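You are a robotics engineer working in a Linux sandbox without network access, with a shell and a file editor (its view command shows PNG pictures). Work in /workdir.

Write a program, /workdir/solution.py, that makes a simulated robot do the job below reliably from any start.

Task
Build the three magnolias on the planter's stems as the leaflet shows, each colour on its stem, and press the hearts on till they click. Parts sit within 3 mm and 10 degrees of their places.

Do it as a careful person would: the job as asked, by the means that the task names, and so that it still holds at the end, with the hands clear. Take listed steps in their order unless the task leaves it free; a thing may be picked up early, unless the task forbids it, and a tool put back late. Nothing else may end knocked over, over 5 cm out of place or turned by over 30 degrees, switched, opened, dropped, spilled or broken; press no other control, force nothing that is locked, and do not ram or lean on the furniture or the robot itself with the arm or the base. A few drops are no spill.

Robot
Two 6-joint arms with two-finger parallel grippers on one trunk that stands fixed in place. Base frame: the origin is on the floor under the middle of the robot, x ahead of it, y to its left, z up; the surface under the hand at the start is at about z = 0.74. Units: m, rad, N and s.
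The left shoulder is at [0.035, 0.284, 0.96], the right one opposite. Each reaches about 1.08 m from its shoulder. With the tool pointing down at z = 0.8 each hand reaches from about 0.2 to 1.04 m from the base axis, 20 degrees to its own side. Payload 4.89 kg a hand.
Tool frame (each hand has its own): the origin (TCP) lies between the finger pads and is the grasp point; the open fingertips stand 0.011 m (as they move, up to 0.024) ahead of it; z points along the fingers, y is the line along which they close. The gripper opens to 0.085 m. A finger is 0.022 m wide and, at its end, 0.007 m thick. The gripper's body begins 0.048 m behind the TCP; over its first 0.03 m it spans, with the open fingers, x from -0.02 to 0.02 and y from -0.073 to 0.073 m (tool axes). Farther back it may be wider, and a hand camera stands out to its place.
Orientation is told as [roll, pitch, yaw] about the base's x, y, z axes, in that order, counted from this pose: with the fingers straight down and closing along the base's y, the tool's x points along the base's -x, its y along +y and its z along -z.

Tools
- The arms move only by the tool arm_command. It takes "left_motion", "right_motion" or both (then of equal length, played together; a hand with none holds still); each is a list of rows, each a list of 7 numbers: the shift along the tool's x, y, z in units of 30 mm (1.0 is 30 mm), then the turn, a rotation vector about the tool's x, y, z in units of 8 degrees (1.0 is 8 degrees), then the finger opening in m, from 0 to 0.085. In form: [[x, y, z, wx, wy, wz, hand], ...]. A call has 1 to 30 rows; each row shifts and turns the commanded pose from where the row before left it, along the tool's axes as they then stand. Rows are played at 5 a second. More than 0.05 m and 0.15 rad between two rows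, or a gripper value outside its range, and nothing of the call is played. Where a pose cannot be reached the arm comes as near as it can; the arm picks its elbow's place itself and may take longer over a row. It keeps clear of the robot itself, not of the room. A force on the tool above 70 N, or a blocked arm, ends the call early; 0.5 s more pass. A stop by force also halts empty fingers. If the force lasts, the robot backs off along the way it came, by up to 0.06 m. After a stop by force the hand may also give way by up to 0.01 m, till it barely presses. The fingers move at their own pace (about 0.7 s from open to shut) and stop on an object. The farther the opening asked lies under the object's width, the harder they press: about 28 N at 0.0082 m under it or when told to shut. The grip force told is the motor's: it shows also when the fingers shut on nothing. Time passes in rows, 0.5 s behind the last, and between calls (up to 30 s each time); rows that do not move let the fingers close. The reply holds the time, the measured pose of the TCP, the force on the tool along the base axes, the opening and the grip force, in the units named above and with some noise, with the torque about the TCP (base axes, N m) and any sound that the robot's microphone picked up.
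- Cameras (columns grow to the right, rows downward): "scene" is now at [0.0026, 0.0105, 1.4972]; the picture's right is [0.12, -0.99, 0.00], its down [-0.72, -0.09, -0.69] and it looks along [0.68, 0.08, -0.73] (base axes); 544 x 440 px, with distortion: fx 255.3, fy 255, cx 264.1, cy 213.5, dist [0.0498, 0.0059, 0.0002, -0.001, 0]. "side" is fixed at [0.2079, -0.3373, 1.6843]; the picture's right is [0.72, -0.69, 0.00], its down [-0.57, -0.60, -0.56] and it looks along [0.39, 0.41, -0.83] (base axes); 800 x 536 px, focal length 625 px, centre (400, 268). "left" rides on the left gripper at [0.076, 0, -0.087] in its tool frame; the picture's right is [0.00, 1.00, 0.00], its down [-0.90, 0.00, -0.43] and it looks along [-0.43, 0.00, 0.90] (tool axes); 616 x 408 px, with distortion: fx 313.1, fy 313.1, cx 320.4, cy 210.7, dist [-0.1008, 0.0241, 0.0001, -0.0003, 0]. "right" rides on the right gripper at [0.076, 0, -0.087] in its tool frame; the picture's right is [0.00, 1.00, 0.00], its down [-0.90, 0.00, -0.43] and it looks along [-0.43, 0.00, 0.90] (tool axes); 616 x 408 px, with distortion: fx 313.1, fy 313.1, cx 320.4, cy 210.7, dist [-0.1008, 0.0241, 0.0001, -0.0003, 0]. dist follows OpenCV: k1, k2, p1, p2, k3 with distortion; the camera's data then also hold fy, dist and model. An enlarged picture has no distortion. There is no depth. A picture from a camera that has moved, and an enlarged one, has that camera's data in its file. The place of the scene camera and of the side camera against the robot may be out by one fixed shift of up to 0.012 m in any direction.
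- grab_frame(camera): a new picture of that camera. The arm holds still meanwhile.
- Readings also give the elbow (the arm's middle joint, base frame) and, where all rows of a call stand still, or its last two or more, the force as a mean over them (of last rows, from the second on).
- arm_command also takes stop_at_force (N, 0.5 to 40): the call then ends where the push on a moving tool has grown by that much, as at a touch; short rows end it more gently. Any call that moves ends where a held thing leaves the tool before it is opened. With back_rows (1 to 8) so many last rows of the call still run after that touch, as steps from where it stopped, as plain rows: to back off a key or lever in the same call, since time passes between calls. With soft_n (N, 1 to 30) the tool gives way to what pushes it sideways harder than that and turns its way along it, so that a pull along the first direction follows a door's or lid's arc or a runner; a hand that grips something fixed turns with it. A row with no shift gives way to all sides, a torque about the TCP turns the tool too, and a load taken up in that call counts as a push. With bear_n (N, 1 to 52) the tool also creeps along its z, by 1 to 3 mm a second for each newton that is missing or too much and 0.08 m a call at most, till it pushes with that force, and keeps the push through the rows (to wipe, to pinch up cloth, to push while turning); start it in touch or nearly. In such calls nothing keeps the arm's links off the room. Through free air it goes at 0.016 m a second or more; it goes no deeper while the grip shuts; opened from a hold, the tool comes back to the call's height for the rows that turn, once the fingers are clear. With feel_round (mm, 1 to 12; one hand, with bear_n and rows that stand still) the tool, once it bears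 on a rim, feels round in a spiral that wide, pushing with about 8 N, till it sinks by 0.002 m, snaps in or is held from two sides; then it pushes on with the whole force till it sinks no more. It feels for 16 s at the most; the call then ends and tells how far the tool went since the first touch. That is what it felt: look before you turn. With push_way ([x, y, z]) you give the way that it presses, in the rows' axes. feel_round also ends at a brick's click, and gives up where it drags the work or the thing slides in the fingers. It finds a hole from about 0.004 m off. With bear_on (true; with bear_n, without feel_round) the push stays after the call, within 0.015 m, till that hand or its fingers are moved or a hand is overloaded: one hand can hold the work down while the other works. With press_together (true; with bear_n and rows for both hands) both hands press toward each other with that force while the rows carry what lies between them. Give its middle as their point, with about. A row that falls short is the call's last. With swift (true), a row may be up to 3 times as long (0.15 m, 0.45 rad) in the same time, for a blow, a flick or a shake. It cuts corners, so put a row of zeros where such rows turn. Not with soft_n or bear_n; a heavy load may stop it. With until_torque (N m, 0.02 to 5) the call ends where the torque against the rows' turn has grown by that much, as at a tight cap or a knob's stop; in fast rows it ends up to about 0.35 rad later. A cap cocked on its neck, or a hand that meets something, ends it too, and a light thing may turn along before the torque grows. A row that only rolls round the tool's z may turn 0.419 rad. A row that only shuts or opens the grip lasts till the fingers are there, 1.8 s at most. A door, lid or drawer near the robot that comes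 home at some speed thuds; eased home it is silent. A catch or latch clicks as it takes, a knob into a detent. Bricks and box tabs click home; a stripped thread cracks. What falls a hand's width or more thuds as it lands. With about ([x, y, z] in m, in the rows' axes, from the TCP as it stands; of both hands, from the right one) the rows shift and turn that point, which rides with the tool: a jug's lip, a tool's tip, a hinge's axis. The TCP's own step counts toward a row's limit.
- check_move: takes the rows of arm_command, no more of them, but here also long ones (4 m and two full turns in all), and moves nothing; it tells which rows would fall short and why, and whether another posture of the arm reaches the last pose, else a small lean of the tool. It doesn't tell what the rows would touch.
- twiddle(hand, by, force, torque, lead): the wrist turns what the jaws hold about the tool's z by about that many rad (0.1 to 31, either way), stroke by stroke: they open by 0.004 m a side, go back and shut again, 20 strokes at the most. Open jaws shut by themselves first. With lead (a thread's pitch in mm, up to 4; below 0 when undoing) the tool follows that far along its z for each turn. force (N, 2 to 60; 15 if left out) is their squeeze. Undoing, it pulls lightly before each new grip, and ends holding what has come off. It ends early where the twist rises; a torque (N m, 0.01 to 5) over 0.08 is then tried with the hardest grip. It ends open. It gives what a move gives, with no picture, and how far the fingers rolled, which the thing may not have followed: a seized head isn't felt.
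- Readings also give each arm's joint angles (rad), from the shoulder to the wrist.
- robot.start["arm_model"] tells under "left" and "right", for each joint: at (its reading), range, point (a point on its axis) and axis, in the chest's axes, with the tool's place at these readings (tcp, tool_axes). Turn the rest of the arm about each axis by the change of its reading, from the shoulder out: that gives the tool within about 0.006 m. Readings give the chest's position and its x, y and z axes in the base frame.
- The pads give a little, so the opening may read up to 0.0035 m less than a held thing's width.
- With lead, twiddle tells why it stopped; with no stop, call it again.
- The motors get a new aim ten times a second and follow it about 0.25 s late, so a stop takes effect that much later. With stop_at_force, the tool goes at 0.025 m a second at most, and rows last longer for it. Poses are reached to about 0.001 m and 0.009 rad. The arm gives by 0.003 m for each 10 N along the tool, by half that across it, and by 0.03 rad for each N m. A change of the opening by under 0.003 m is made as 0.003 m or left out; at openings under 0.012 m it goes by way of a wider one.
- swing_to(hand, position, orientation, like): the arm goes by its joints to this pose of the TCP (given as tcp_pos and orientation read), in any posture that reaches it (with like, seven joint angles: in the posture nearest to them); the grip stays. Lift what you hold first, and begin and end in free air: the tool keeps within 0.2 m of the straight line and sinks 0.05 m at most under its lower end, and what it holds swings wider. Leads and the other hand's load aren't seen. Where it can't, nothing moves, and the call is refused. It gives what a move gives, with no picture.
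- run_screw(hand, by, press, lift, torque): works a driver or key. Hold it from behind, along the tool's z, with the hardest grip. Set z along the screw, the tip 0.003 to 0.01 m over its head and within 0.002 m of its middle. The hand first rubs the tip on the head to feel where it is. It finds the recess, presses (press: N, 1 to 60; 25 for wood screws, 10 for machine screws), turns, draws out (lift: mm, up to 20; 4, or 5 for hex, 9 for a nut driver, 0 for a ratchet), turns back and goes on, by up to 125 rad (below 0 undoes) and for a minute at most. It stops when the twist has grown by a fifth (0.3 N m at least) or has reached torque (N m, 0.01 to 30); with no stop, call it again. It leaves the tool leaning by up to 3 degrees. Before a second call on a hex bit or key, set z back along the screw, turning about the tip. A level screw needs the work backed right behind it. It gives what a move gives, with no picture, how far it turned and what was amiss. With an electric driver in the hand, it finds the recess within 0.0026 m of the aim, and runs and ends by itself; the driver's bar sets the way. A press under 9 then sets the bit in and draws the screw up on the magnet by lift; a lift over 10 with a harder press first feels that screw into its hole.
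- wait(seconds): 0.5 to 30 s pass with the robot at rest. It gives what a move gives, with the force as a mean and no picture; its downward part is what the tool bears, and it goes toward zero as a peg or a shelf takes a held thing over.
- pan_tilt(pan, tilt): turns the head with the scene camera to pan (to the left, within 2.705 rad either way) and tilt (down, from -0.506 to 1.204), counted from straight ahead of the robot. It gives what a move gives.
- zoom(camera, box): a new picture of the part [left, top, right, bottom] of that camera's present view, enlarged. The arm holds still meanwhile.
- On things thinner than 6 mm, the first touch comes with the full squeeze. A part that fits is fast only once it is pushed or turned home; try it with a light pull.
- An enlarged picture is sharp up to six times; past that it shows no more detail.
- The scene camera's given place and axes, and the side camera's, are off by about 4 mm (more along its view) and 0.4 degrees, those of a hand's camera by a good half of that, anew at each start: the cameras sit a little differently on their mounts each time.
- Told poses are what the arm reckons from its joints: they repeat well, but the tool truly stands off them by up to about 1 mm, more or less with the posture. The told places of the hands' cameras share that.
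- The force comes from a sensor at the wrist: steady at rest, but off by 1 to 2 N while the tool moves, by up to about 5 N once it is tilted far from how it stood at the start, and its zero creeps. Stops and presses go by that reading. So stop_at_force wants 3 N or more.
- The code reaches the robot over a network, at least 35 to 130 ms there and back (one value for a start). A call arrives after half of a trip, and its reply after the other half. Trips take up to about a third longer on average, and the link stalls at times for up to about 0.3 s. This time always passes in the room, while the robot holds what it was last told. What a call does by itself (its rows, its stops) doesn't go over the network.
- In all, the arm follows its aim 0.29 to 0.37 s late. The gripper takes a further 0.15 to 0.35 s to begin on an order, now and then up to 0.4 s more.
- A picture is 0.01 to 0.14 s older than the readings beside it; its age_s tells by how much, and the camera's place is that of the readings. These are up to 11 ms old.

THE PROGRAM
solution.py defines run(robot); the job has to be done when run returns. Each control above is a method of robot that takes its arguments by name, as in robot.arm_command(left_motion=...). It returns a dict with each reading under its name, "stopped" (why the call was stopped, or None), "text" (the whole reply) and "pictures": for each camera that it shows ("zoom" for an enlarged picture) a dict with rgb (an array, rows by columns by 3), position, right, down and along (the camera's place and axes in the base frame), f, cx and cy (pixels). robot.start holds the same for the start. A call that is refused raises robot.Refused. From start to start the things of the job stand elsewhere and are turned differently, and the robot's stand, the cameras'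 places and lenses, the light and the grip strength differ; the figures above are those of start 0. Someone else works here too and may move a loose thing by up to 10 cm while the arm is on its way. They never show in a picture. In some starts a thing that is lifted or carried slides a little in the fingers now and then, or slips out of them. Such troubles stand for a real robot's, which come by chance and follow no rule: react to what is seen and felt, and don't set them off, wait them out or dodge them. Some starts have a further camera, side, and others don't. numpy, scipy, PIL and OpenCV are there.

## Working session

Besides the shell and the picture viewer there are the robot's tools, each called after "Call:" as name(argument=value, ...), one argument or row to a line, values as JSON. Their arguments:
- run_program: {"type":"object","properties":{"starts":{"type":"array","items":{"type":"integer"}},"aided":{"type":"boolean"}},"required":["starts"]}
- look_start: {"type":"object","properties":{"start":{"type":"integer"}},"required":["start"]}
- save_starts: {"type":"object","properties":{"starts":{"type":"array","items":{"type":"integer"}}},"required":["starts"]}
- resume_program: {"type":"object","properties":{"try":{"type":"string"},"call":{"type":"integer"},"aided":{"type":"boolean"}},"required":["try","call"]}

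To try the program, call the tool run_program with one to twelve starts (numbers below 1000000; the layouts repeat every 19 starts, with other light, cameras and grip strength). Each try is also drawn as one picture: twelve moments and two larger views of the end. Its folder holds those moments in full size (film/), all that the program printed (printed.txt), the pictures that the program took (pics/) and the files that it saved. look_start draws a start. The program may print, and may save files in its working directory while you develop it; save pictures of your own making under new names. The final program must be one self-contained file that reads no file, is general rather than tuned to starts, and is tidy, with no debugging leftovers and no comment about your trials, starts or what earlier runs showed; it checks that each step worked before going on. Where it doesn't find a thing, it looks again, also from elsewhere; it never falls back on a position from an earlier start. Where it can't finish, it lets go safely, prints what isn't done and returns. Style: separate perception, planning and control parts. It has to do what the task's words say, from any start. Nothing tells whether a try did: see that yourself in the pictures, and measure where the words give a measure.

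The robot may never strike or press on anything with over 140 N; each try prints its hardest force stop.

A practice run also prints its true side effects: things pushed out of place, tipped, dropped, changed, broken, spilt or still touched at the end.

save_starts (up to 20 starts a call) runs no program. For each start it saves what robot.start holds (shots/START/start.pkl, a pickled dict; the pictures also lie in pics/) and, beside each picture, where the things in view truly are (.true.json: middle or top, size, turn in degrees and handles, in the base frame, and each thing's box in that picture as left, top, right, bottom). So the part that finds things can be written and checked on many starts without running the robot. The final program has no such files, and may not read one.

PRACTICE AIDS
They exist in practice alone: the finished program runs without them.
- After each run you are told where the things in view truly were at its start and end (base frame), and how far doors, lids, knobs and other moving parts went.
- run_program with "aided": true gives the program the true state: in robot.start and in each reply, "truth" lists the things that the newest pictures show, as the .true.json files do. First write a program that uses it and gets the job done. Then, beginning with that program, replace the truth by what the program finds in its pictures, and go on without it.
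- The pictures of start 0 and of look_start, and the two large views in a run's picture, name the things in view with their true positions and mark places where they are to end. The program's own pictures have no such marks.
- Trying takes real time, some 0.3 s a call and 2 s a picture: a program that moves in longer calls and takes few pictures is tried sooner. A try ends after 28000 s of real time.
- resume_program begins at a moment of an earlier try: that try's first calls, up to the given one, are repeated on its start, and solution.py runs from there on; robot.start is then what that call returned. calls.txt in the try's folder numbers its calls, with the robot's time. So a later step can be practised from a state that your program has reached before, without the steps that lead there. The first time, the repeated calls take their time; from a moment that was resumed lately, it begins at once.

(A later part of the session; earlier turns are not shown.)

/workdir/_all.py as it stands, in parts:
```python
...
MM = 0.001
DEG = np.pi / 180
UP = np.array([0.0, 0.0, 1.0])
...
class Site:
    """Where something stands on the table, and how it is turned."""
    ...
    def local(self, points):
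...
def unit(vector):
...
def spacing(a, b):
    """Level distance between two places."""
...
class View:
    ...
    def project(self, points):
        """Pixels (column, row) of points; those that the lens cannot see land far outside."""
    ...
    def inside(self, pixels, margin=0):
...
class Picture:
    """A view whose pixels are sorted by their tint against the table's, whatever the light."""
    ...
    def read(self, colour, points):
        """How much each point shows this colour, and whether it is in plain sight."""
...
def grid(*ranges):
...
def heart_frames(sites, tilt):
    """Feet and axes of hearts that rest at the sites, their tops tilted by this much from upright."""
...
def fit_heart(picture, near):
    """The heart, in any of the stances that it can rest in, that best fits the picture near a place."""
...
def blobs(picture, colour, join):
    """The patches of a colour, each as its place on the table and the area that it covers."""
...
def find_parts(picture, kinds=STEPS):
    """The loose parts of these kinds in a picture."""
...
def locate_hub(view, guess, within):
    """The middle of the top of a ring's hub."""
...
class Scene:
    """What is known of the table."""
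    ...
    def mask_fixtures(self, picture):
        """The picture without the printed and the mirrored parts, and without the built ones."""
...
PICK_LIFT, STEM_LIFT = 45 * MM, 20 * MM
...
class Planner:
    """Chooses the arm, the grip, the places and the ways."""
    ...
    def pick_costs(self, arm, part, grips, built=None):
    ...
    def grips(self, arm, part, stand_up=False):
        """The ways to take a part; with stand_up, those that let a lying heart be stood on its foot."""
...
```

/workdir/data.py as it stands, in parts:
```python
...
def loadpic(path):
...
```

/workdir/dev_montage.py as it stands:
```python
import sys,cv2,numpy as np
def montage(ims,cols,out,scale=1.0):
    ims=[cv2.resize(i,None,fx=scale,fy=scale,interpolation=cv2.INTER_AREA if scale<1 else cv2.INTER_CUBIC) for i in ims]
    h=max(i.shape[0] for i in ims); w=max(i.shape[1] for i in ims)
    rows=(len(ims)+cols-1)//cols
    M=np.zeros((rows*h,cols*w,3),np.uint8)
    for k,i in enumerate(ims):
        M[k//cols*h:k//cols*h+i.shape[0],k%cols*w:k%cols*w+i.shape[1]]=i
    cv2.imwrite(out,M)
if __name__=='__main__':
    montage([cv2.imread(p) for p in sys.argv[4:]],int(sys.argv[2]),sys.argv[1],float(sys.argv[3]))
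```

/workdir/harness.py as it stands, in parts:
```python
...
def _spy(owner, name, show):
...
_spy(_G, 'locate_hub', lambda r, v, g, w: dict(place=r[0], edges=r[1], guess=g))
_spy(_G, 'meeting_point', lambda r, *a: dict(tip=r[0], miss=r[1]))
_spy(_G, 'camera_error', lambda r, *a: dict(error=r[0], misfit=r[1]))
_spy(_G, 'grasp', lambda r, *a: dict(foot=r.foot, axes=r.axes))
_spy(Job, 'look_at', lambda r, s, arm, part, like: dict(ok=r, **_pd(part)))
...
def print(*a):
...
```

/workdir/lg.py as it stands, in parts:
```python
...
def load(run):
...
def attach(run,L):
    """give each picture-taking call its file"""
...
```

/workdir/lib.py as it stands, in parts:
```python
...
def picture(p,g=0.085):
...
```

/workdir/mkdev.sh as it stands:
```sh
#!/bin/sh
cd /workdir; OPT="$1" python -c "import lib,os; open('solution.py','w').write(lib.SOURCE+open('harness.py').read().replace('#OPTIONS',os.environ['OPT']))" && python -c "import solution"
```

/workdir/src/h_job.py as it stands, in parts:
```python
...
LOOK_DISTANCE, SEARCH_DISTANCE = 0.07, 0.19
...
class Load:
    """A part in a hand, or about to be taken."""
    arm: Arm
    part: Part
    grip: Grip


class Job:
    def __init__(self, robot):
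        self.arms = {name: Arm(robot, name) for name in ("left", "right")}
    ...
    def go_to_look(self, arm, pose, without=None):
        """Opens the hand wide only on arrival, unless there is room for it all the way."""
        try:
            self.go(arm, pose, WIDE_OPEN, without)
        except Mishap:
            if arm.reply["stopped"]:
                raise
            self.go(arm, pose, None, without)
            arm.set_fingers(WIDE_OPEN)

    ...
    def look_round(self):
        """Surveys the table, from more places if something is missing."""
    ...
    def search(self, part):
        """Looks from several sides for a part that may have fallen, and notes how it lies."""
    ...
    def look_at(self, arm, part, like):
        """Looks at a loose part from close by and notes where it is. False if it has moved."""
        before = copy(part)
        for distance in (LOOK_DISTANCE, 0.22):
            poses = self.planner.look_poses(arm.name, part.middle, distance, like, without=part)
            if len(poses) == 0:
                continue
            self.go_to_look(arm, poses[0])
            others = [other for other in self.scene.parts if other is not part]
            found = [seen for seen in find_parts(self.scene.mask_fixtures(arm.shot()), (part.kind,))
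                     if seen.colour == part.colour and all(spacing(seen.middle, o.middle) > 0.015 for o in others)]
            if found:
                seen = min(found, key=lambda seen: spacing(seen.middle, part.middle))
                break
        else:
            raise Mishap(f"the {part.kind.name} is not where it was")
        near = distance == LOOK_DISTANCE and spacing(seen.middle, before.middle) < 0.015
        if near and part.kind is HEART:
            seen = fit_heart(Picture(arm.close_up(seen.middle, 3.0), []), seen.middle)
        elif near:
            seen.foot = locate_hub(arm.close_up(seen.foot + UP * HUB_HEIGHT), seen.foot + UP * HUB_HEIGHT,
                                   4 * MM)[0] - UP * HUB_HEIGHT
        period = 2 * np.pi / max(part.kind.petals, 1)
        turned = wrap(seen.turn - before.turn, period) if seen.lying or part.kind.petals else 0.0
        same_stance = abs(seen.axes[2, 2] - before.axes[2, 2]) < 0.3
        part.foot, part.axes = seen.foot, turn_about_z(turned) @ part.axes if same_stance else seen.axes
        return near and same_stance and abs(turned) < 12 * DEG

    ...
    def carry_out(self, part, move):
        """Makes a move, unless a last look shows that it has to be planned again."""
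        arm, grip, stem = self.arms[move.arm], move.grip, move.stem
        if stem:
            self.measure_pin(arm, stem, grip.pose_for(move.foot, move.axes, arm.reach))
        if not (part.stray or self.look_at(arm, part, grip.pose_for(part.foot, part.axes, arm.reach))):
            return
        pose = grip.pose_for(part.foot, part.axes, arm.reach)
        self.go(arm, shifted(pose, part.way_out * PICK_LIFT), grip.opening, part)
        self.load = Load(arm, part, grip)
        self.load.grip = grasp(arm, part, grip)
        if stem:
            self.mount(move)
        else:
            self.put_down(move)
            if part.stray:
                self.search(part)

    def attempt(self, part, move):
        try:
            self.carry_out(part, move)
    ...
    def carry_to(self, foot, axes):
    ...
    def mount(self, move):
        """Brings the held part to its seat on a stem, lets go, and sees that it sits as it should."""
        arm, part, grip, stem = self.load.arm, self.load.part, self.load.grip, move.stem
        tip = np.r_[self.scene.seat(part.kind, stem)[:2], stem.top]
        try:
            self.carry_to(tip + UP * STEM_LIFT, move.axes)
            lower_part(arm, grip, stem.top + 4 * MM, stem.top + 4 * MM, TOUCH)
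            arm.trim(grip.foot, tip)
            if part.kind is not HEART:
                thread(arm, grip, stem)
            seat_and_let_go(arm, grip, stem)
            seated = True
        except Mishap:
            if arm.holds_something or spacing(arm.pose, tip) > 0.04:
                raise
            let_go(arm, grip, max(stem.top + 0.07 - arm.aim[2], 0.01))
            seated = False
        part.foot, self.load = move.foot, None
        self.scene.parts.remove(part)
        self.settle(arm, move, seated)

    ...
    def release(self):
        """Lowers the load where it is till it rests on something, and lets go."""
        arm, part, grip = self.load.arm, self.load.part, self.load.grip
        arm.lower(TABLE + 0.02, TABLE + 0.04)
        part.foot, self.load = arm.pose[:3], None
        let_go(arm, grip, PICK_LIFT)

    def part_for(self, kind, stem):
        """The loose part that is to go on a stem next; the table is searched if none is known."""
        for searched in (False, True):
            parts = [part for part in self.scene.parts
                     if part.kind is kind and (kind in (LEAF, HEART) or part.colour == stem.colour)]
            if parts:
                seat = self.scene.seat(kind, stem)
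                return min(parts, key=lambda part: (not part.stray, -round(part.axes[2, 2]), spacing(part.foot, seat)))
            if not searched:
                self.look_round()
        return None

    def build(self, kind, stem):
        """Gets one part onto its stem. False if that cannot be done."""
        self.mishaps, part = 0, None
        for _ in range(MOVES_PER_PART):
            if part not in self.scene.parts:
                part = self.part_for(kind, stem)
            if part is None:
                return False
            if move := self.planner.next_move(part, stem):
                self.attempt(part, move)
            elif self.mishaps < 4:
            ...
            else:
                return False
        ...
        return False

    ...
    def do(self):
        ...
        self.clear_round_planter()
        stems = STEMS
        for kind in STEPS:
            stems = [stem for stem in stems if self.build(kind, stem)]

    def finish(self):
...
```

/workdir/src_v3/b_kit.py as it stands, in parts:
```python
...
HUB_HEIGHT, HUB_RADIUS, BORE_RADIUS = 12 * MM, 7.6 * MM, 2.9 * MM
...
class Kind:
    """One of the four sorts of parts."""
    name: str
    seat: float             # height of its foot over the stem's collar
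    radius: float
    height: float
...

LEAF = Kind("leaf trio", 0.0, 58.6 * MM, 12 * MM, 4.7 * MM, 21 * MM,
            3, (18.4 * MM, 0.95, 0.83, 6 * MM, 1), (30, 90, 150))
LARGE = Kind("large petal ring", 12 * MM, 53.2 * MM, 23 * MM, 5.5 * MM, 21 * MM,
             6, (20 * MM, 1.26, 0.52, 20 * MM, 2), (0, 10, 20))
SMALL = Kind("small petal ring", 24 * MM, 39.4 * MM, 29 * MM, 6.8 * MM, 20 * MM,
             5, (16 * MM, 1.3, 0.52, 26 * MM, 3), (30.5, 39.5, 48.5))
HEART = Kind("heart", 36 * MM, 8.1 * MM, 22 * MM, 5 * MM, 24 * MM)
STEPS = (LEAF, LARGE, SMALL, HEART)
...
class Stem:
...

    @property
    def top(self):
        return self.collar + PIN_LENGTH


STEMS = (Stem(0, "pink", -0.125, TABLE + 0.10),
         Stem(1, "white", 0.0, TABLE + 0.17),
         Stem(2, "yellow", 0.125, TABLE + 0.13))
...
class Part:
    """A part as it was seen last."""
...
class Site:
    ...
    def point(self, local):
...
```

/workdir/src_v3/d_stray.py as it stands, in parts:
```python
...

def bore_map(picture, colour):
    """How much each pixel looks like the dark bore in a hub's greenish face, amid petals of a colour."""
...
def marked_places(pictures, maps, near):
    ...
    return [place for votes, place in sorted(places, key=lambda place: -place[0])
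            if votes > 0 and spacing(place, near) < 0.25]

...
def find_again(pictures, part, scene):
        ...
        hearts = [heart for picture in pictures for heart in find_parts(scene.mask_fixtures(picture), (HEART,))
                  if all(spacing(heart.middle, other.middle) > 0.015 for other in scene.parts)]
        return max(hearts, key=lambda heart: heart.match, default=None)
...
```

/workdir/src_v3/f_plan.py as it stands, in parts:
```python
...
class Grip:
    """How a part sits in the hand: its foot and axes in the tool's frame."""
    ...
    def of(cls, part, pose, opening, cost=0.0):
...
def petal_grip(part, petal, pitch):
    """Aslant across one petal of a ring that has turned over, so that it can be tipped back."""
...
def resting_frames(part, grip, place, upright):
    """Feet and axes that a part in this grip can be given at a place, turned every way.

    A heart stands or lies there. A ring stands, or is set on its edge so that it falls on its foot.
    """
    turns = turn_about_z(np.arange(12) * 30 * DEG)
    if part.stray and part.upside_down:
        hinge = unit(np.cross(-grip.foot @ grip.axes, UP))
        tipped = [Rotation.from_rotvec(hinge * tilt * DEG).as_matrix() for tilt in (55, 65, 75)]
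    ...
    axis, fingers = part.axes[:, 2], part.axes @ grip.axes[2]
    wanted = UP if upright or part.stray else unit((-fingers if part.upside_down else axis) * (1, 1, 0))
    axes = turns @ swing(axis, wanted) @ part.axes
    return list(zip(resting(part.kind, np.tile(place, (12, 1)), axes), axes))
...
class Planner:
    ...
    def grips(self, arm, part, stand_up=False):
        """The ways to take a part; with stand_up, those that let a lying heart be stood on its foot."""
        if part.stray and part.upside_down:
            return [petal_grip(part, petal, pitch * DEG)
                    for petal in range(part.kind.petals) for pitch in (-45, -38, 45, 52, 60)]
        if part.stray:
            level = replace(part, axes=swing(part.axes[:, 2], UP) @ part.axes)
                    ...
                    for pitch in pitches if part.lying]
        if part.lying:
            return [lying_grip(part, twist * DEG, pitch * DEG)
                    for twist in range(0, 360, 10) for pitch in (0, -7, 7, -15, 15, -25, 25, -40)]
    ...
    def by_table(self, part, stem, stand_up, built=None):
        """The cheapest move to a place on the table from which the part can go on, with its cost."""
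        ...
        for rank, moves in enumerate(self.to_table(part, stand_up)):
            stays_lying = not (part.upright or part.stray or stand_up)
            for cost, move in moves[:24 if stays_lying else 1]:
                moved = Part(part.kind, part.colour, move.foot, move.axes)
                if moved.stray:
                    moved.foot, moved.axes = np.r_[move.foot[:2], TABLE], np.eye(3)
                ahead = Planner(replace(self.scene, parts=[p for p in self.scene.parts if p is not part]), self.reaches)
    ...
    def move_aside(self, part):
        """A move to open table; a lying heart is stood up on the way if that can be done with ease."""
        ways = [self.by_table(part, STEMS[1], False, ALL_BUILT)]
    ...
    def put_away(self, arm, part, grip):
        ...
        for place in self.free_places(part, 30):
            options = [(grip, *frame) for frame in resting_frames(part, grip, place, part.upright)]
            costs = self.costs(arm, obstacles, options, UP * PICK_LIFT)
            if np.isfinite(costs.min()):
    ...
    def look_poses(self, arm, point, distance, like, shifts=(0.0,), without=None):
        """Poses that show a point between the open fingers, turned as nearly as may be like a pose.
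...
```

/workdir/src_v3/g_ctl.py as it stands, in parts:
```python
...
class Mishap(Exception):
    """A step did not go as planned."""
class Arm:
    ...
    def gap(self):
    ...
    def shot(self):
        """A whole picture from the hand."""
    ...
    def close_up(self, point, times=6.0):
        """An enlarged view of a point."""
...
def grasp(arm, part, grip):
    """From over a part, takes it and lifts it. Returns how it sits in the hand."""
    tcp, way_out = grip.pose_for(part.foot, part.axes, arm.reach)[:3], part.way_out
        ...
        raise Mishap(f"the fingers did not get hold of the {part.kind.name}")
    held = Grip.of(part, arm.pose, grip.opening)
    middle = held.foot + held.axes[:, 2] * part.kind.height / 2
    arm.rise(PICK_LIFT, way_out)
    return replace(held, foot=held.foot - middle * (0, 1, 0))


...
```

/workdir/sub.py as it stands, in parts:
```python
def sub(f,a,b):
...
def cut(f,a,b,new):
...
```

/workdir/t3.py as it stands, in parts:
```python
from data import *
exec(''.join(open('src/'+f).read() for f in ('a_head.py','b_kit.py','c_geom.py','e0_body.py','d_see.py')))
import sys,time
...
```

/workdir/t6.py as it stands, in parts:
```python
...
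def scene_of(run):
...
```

```bash
cd /workdir && python - <<'EOF'
from sub import *
f='h_job.py'
cut(f,'        before = copy(part)\n','        period = 2 * np.pi','''        before, others = copy(part), [other for other in self.scene.parts if other is not part]
        for distance, times in ((LOOK_DISTANCE, 3.0), (0.22, 5.5)):
            found = []
            for pose in self.planner.look_poses(arm.name, part.middle, distance, like, without=part):
                self.go_to_look(arm, pose)
                found = [seen for seen in find_parts(self.scene.mask_fixtures(arm.shot()), (part.kind,))
                         if seen.colour == part.colour and all(spacing(seen.middle, o.middle) > 0.015 for o in others)]
            if found:
                break
        else:
            raise Mishap(f"the {part.kind.name} is not where it was")
        seen = min(found, key=lambda seen: spacing(seen.middle, part.middle))
        near = spacing(seen.middle, before.middle) < 0.015
        if near and part.kind is HEART:
            seen = fit_heart(Picture(arm.close_up(seen.middle, times), []), seen.middle)
        elif near:
            hub = seen.foot + UP * HUB_HEIGHT
            seen.foot = locate_hub(arm.close_up(hub), hub, 4 * MM)[0] - UP * HUB_HEIGHT
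''')
sub(f,'''    grip: Grip


class Job''','''    grip: Grip
    gap: float = None       # between the fingers, when they took it


class Job''')
sub(f,'''        self.load.grip = grasp(arm, part, grip)
''','''        self.load.grip, self.load.gap = grasp(arm, part, grip)
''')
sub('g_ctl.py','''Returns how it sits in the hand."""''','''Returns how it sits in the hand, and the fingers' gap."""''')
sub('g_ctl.py','''    held = Grip.of(part, arm.pose, grip.opening)
''','''    held, gap = Grip.of(part, arm.pose, grip.opening), arm.gap
''')
sub('g_ctl.py','''foot=held.foot - middle * (0, 1, 0))
''','''foot=held.foot - middle * (0, 1, 0)), gap
''')
sub(f,'''        try:
            self.carry_to(tip + UP * STEM_LIFT, move.axes)
''','''        try:
            self.carry_to(tip + UP * STEM_LIFT, move.axes)
            if abs(arm.gap - self.load.gap) > 1.8 * MM:
                raise Mishap(f"the {part.kind.name} has shifted in the fingers")
''')
sub(f,'''        except Mishap:
            if arm.holds_something or spacing(arm.pose, tip) > 0.04:
                raise
''','''        except Mishap:
            if arm.holds_something or spacing(arm.pose, tip) > 0.04:
                raise
''')
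sub(f,'''        part.foot, self.load = move.foot, None
        self.scene.parts.remove(part)''','''        part.foot, self.load = arm.pose[:3], None
        self.scene.parts.remove(part)''')
cut(f,'    def part_for(self','    def build(self','''    def part_for(self, kind, stem):
        """The loose part that is to go on a stem next.

        If none is known, the table is surveyed again, and then the planter's sides are searched.
        """
        colour, seat = kind.colour or stem.colour, self.scene.seat(kind, stem)

        def suitable():
            return [part for part in self.scene.parts if part.kind is kind and part.colour == colour]

        if not suitable():
            self.look_round()
        sides = self.scene.planter.point(grid([other.along for other in STEMS], [-0.1, 0.1], [0.0]))
        for place in sorted(sides, key=lambda place: spacing(place, seat)):
            if not suitable():
                self.search(Part(kind, colour, place, np.eye(3)))
        return min(suitable(), key=lambda part: (not part.stray, -round(part.axes[2, 2]), spacing(part.foot, seat)),
                   default=None)

''')
sub(f,'''        stems = STEMS
        for kind in STEPS:
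            stems = [stem for stem in stems if self.build(kind, stem)]
''','''        for _ in range(2):
            stems = STEMS
            for kind in STEPS:
                stems = [stem for stem in stems if (kind, stem) in self.scene.built or self.build(kind, stem)]
''')
k='b_kit.py'
sub(k,'''    name: str
    seat''','''    name: str
    colour: str             # empty if it comes in the flowers' three colours
    seat''')
sub(k,'Kind("leaf trio", ','Kind("leaf trio", "green", ');sub(k,'Kind("large petal ring", ','Kind("large petal ring", "", ');sub(k,'Kind("small petal ring", ','Kind("small petal ring", "", ');sub(k,'Kind("heart", ','Kind("heart", "heart", ')
sub('d_stray.py','''                  if all(spacing(heart.middle, other.middle) > 0.015 for other in scene.parts)]''','''                  if spacing(heart.middle, part.foot) < SEARCH_RADIUS
                  and all(spacing(heart.middle, other.middle) > 0.015 for other in scene.parts)]''')
sub('d_stray.py','spacing(place, near) < 0.25]','spacing(place, near) < SEARCH_RADIUS]')
sub('d_stray.py','def bore_map','SEARCH_RADIUS = 0.25\n\n\ndef bore_map')
p='f_plan.py'
sub(p,'''    A heart stands or lies there. A ring stands, or is set on its edge so that it falls on its foot.
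''','''    With upright, it stands there; a ring that has turned over is set on its edge so that it falls on
    its foot. Otherwise such a ring stays on its head, and a heart lies on its side.
''')
sub(p,'''    if part.stray and part.upside_down:
        hinge''','''    if upright and part.overturned:
        hinge''')
sub(p,'''    wanted = UP if upright or part.stray else unit((-fingers if part.upside_down else axis) * (1, 1, 0))
''','''    if part.stray:
        wanted = -UP if part.overturned else UP
    else:
        wanted = UP if upright else unit((-fingers if part.upside_down else axis) * (1, 1, 0))
''')
sub(p,'''those that let a lying heart be stood on its foot."""
        if part.stray and part.upside_down:
            return [petal_grip(part, petal, pitch * DEG)
                    for petal in range(part.kind.petals) for pitch in (-45, -38, 45, 52, 60)]
''','''those that let it be stood on its foot."""
        if part.overturned:
            return [petal_grip(part, petal, pitch * DEG) for petal in range(part.kind.petals)
                    for pitch in ((-45, -38, 45, 52, 60) if stand_up else (-25, -10, 10, 25))]
''')
sub(p,'''            stays_lying = not (part.upright or part.stray or stand_up)
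''','''            stays_lying = not stand_up and (part.overturned if part.stray else not part.upright)
''')
sub(p,'''                if moved.stray:
''','''                if moved.stray and not stays_lying:
''')
sub(p,'''        if part.lying:
            cost, move = self.by_table(part, STEMS[1], True''','''        if part.lying or part.overturned:
            cost, move = self.by_table(part, STEMS[1], True''')
sub(p,'a lying heart is stood up on the way','a part is stood up on the way')
sub(p,'''            options = [(grip, *frame) for frame in resting_frames(part, grip, place, part.upright)]
''','''            options = [(grip, *frame) for frame in resting_frames(part, grip, place, part.upright)]
''')
sub(k,'''    @property
    def way_out''','''    @property
    def overturned(self):
        return self.stray and self.upside_down

    @property
    def way_out''')
s=open('harness.py').read().replace("dict(foot=r.foot, axes=r.axes))","dict(foot=r[0].foot, axes=r[0].axes))")
s=s.replace("_spy(_G, 'meeting_point'","_spy(_G, 'fit_heart', lambda r, p, n: dict(match=r.match, zoom=p.clear.all(), at=r.middle, tilt=np.degrees(np.arccos(np.clip(r.axes[2,2],-1,1)))))\n_spy(_G, 'meeting_point'")
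open('harness.py','w').write(s)
EOF
grep -n "swing(axis" -B12 -A3 src/f_plan.py; timeout 500 python t20.py 2 9 11 20 22 2>&1 | tail; cat t14.py | head -40
```

```text
134-    its foot. Otherwise such a ring stays on its head, and a heart lies on its side.
135-    """
136-    turns = turn_about_z(np.arange(12) * 30 * DEG)
137-    if upright and part.overturned:
138-        hinge = unit(np.cross(-grip.foot @ grip.axes, UP))
139-        tipped = [Rotation.from_rotvec(hinge * tilt * DEG).as_matrix() for tilt in (55, 65, 75)]
140-        return [(place - UP * (OUTLINES[part.kind][0] @ axes[2]).min(), turn @ axes) for axes in tipped for turn in turns]
141-    axis, fingers = part.axes[:, 2], part.axes @ grip.axes[2]
142-    if part.stray:
143-        wanted = -UP if part.overturned else UP
144-    else:
145-        wanted = UP if upright else unit((-fingers if part.upside_down else axis) * (1, 1, 0))
146:    axes = turns @ swing(axis, wanted) @ part.axes
147-    return list(zip(resting(part.kind, np.tile(place, (12, 1)), axes), axes))
148-
149-
2 leaf  true 0 [-0.042 -0.002  0.061] | m4.03 d12 t1 0s NOMOVE pick [np.float64(inf), np.float64(inf)]
9 large true 178 [ 0.154 -0.127  0.012] | m4.61 d4 t178 0s right pick lean 39 put lean 67 open 47 room 20  0s
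11 small true 179 [-0.208 -0.06   0.014] | m4.46 d4 t178 0s left pick lean 44 put lean 70 open 41 room 25  1s
20 leaf  true 180 [ 0.129 -0.114  0.006] | m4.38 d13 t180 0s right pick lean 38 put lean 67 open 46 room 25  0s
22 large true 145 [-0.025 -0.09   0.035] | m3.17 d2 t146 0s left pick lean 49 put lean 67 open 47 room 25  1s
"""dev: heart detection on all whole pictures and close-ups of look_at"""
from lib import *
from lg import load,attach
import glob
res={};fails=[]
for run in sorted(sum((glob.glob('/workdir/runs/'+a) for a in sys.argv[1:]),[])):
    run,L=load(run);P=attach(run,L);errs={}
    for e in L:
        if e['kind']=='arm_command': last=e; arm='left' if 'left_motion' in e['kw'] else 'right'
        if e.get('name')=='camera_error' and e['data']['misfit']<4e-4: errs[arm]=errs.get(arm,0)+e['data']['error']
        if e.get('name')=='carry_out': co=e['data']
        if 'file' in e and (('look_at' in e['stack'] and 'carry_out' in e['stack'] and co['kind']=='heart') or 'survey' in e['stack']):
            R=Rotation.from_euler('xyz',last['reply'][arm+'_orientation']).as_matrix()@FINGERS_DOWN
            p=loadpic(e['file']);p['position']=p['position']+R@errs.get(arm,np.zeros(3))
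            pic=Picture(View(p),[]) if e['kind']=='zoom' else picture(p)
            for t in e['reply']['truth']:
                c=np.array(t['centre'])
                if 'heart' not in t['name'] or c[2]>0.76 or not pic.view.inside(pic.view.project(c),25) or pic.read('table',c[None,None])[1].min()<1 or pic.view.ray(pic.view.project(c))[2]>-0.6: continue
                f=fit_heart(pic,c+(0.002,-0.001,0));st=int(np.argmin(abs(HEART_STANCES/DEG-t['tilt'])))
                got=int(np.argmin(abs(np.cos(HEART_STANCES)-f.axes[2,2])))
                key=('survey' if 'survey' in e['stack'] else e['kind'],st)
                res.setdefault(key,[]).append((f.match,spacing(f.middle,c)*1e3,got==st))
                if got!=st or f.match<0.72: fails.append((run[-7:],e['n'],key,got,round(f.match,2)))
for k,v in sorted(res.items()):
    v=np.array(v);print(k,len(v),'match',np.percentile(v[:,0],[0,10,50]).round(2),'err',np.percentile(v[:,1],[50,90,100]).round(1),'ok',v[:,2].mean().round(2))
print(fails)
```

```bash
cd /workdir && timeout 570 python t14.py '013*' '016*' 2>&1 | cut -c1-1500
```

```text
('grab_frame', 0) 39 match [0.93 0.94 0.95] err [1.  1.5 2.2] ok 1.0
('grab_frame', 1) 134 match [0.   0.86 0.94] err [ 1.2  2.5 10.3] ok 0.99
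('grab_frame', 2) 2 match [0.86 0.87 0.91] err [1.7 2.  2. ] ok 1.0
('survey', 0) 5 match [0.86 0.86 0.87] err [1.6 2.2 2.3] ok 1.0
('survey', 1) 466 match [0.   0.83 0.87] err [2.  4.  7.3] ok 0.91
('survey', 2) 6 match [0.89 0.9  0.9 ] err [2.4 3.1 3.5] ok 1.0
('zoom', 0) 39 match [0.94 0.95 0.96] err [0.9 1.4 2. ] ok 1.0
('zoom', 1) 62 match [0.89 0.94 0.98] err [0.8 1.5 2.1] ok 1.0
('zoom', 2) 1 match [0.97 0.97 0.97] err [1.8 1.8 1.8] ok 1.0
[('start44', 5, ('survey', 1), 2, 0.84), ('start45', 158, ('survey', 1), 2, 0.87), ('start45', 170, ('survey', 1), 0, 0.0), ('start46', 3, ('survey', 1), 1, 0.6), ('start47', 5, ('survey', 1), 2, 0.84), ('start47', 5, ('survey', 1), 2, 0.83), ('start47', 14, ('survey', 1), 1, 0.56), ('start50', 3, ('survey', 1), 2, 0.86), ('start50', 14, ('survey', 1), 1, 0.64), ('start57', 3, ('survey', 1), 2, 0.66), ('start67', 3, ('survey', 1), 2, 0.78), ('start67', 3, ('survey', 1), 3, 0.74), ('start67', 14, ('survey', 1), 2, 0.85), ('start67', 153, ('survey', 1), 2, 0.8), ('start67', 153, ('survey', 1), 2, 0.82), ('start67', 164, ('survey', 1), 2, 0.85), ('start67', 171, ('survey', 1), 2, 0.82), ('start67', 171, ('survey', 1), 2, 0.82), ('start67', 178, ('survey', 1), 2, 0.84), ('start67', 178, ('survey', 1), 2, 0.84), ('start67', 181, ('survey', 1), 2, 0.83), ('start67', 192, ('survey', 1), 2, 0.85), ('start67', 199, ('survey', 1), 2, 0.83), ('start67', 206, ('survey', 1), 2, 0.84), ('start67', 206, ('survey', 1), 2, 0.84), ('start67', 332, ('survey', 1), 2, 0.81), ('start67', 332, ('survey', 1), 2, 0.83), ('start67', 350, ('survey', 1), 2, 0.81), ('start67', 350, ('survey', 1), 2, 0.82), ('start67', 357, ('survey', 1), 2, 0.83), ('start67', 360, ('survey', 1), 2, 0.8), ('start67', 360, ('survey', 1), 2, 0.83), ('start67', 378, ('survey',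 1), 2, 0.81), ('start67', 378, ('survey', 1), 2, 0.82), ('start67', 385, ('survey', 1), 2, 0.84), ('start68', 434, ('grab_frame', 1), 1, 0.47), ('star
```

```bash
cd /workdir && python - <<'EOF'
from lib import *
from lg import load,attach
run,L=load('014_start51');P=attach(run,L)
S=[e for e in L if e.get('name')=='take_stock']
for s in S[:4]: print(s['n'],np.round(s['data']['planter'],3),s['data']['leaflet'] and np.round(s['data']['leaflet'],3),[(p['kind'][:5],p['foot'][:2].round(2).tolist()) for p in s['data']['parts'] if p['kind']=='heart'])
d=S[1]['data'];sc=Scene(Site(*d['planter']),Site(*d['leaflet']))
ims=[]
for n in P:
  if 40<n<62 and P[n]['kind']=='grab_frame':
    pic=sc.mask_fixtures(picture(loadpic(P[n]['file'])))
    for t in P[n]['reply']['truth'][10:13]:
        c=np.array(t['centre']);px=pic.view.project(c)
        if pic.view.inside(px,5) and abs(sc.leaflet.local(c)[1])<0.03:
            f=fit_heart(pic,c);b=[(round(a*1e4,1),round(spacing(p,c),3)) for p,a in blobs(pic,'heart',1) if spacing(p,c)<0.03]
            print(n,sc.leaflet.local(c).round(3),t['tilt'],px.round(),round(f.match,2),b)
            for im in (pic.view.rgb[...,::-1]*(0.5+0.5*pic.clear[...,None]),):
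                ims.append(cv2.resize(cv2.getRectSubPix(np.ascontiguousarray(im.astype(np.uint8)),(80,80),tuple(map(float,px))),(320,320)))
montage(ims,5,'v/a.png',1.0)
EOF
```

```text
14 [ 0.728  0.207 -1.657] [ 0.882  0.288 -1.689] [('heart', [0.68, -0.2]), ('heart', [0.82, 0.11]), ('heart', [0.64, 0.16])]
59 [ 0.726  0.209 -1.65 ] [ 0.88   0.288 -1.684] [('heart', [0.68, -0.2]), ('heart', [0.64, 0.16]), ('heart', [0.85, 0.18])]
112 [ 0.726  0.209 -1.652] [ 0.88   0.288 -1.684] [('heart', [0.68, -0.2]), ('heart', [0.64, 0.16]), ('heart', [0.85, 0.18])]
162 [ 0.726  0.209 -1.65 ] [ 0.88   0.289 -1.686] [('heart', [0.68, -0.2]), ('heart', [0.64, 0.16]), ('heart', [0.85, 0.18])]
48 [ 0.1   -0.015  0.008] 90 [512. 305.] 0.44 []
50 [ 0.1   -0.015  0.008] 90 [558. 169.] 0.81 [(np.float64(3.6), 0.001)]
53 [ 0.1   -0.015  0.008] 90 [147. 307.] 0.38 []
55 [ 0.1   -0.015  0.008] 90 [105. 172.] 0.78 [(np.float64(3.6), 0.003)]
57 [ 0.1   -0.015  0.008] 90 [327. 167.] 0.84 [(np.float64(3.9), 0.003)]
59 [ 0.1   -0.015  0.008] 90 [326. 308.] 0.61 [(np.float64(1.5), 0.007)]
```

View /workdir/v/a.png

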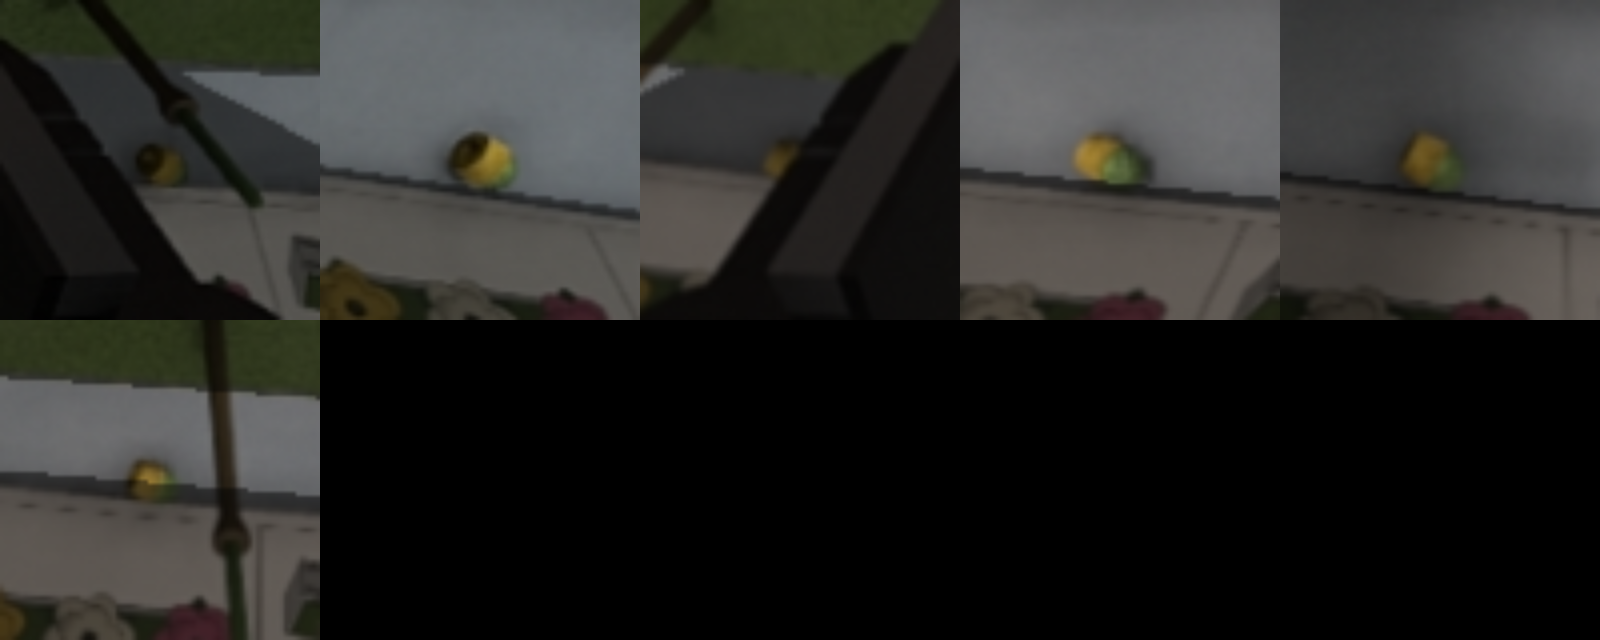

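```bash
cd /workdir && python tr.py 014_start51 heart | cut -c1-130 | head -50; tail -3 runs/014_start51/printed.txt | cut -c1-300
```

```text
33 move left heart None [ 0.67  -0.094  0.748] pitch 7
40    10 flower heart [0.814, 0.101, 0.748] -124.0 90 -> [0.814, 0.102, 0.748] -119.0 91
41    10 flower heart [0.814, 0.102, 0.748] -119.0 91 -> [0.814, 0.101, 0.793] -118.0 91
42    10 flower heart [0.814, 0.101, 0.793] -118.0 91 -> [0.856, 0.189, 0.748] -29.0 90
43    10 flower heart [0.856, 0.189, 0.748] -29.0 90 -> [0.854, 0.19, 0.748] -29.0 90
43 RECOVER the left arm was stopped: the held thing left the tool (test)
95 RECOVER the left arm was stopped: the held thing left the tool (test)
129 RECOVER the fingers met something over the leaf trio
147 RECOVER the fingers met something over the leaf trio
175 RECOVER the left arm was stopped: the held thing left the tool (test)
200 RECOVER the fingers met something over the leaf trio
210 RECOVER the fingers met something over the leaf trio
234 RECOVER the fingers met something over the leaf trio
244 RECOVER the fingers met something over the leaf trio
254 RECOVER the fingers met something over the leaf trio
278 RECOVER the fingers met something over the leaf trio
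288 RECOVER the fingers met something over the leaf trio
298 RECOVER the fingers met something over the leaf trio
323 RECOVER the fingers met something over the leaf trio
333 RECOVER the fingers met something over the leaf trio
343 RECOVER the fingers met something over the leaf trio
367 RECOVER the fingers met something over the leaf trio
377 RECOVER the fingers met something over the leaf trio
387 RECOVER the fingers met something over the leaf trio
411 RECOVER the fingers met something over the leaf trio
421 RECOVER the fingers met something over the leaf trio
431 RECOVER the fingers met something over the leaf trio
456 RECOVER the fingers met something over the leaf trio
466 RECOVER the fingers met something over the leaf trio
476 RECOVER the fingers met something over the leaf trio
500 RECOVER the fingers met something over the leaf trio
510 RECOVER the fingers met something over the leaf trio
Not done: leaf trio of the white flower, leaf trio of the yellow flower, large petal ring of the white flower, large petal ring of the yellow flower, small petal ring of the white flower, small petal ring of the yellow flower, heart of the pink flower, heart of the white flower, heart of the yellow 
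```

```bash
cd /workdir && cat > t23.py <<'EOF'
"""dev: can a lying heart be taken, all round the planter and leaflet?"""
from t6 import *
from multiprocessing import Pool
import copy as cp
S0=scene_of(sorted(glob.glob('runs/008_start*'))[int(sys.argv[1])])
print(S0.planter,S0.leaflet)
S0.parts=[];S0.built={(k,s) for k in STEPS[:int(sys.argv[2])] for s in STEMS}
def one(a):
    x,y=a;p=S0.planter.point((x,y,0));ok=0
    if abs(x)<0.168 and abs(y)<0.048: return '#'
    l=S0.leaflet.local(p)
    if abs(l[0])<0.21 and l[1]>-0.008: return 'L'
    for turn in (0,45,90,135,180,225,270,315)[::2]:
        feet,axes=heart_frames(np.array([[p[0],p[1],(turn+20)*DEG]]),np.pi/2)
        part=Part(HEART,'heart',feet[0],axes[0]);P=Planner(S0,reaches)
        ok+=np.isfinite(min(P.pick_costs(arm,part,P.grips(arm,part)).min() for arm in reaches))
    return str(ok)
xs=np.arange(-0.21,0.22,0.02)
for y in np.arange(0.19,-0.12,-0.02): print('%5.2f'%y,' '.join(Pool(2).map(one,[(x,y) for x in xs])),flush=True)
EOF
timeout 570 python t23.py 3 3
```

```text
Site(x=np.float64(0.7522302927927939), y=np.float64(0.20406756756756841), turn=np.float64(-1.5124114928947154)) Site(x=np.float64(0.8512927927927938), y=np.float64(0.27344256756756835), turn=np.float64(-1.6297011890497053))
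 0.19 L L L L L L L L L L L L L L L L L L L 0 4 4
 0.17 L L L L L L L L L L L L L L L L L L L 0 4 4
 0.15 L L L L L L L L L L L L L L L L L L L 4 4 4
 0.13 L L L L L L L L L L L L L L L L L L L 4 4 4
 0.11 0 L L L L L L L L L L L L L L L L L 0 4 4 4
 0.09 4 4 4 0 0 0 0 0 0 0 L L L L L L L L 0 4 4 4
 0.07 4 4 4 4 0 0 0 0 0 0 0 0 0 0 0 0 0 0 0 4 4 4
 0.05 4 4 4 0 0 0 0 0 0 0 0 0 0 0 0 0 0 0 0 4 4 4
 0.03 4 4 0 # # # # # # # # # # # # # # # # 0 4 4
 0.01 4 4 0 # # # # # # # # # # # # # # # # 0 4 4
-0.01 4 4 0 # # # # # # # # # # # # # # # # 0 4 4
-0.03 4 4 0 # # # # # # # # # # # # # # # # 0 4 4
-0.05 4 4 4 0 0 0 0 0 0 0 0 0 0 0 0 0 0 0 0 4 4 4
-0.07 4 4 4 4 4 4 4 4 4 4 4 4 4 4 4 4 4 4 4 4 4 4
-0.09 4 4 4 4 4 4 4 4 4 4 4 4 4 4 4 4 4 4 4 4 4 4
-0.11 4 4 4 4 4 4 4 4 4 4 4 4 4 4 4 4 4 4 4 4 4 4
```

```bash
cd /workdir && ./mkdev.sh "_DROP=0.25; _SPAN=(0,0.8)"
```

```text
(no output)
```

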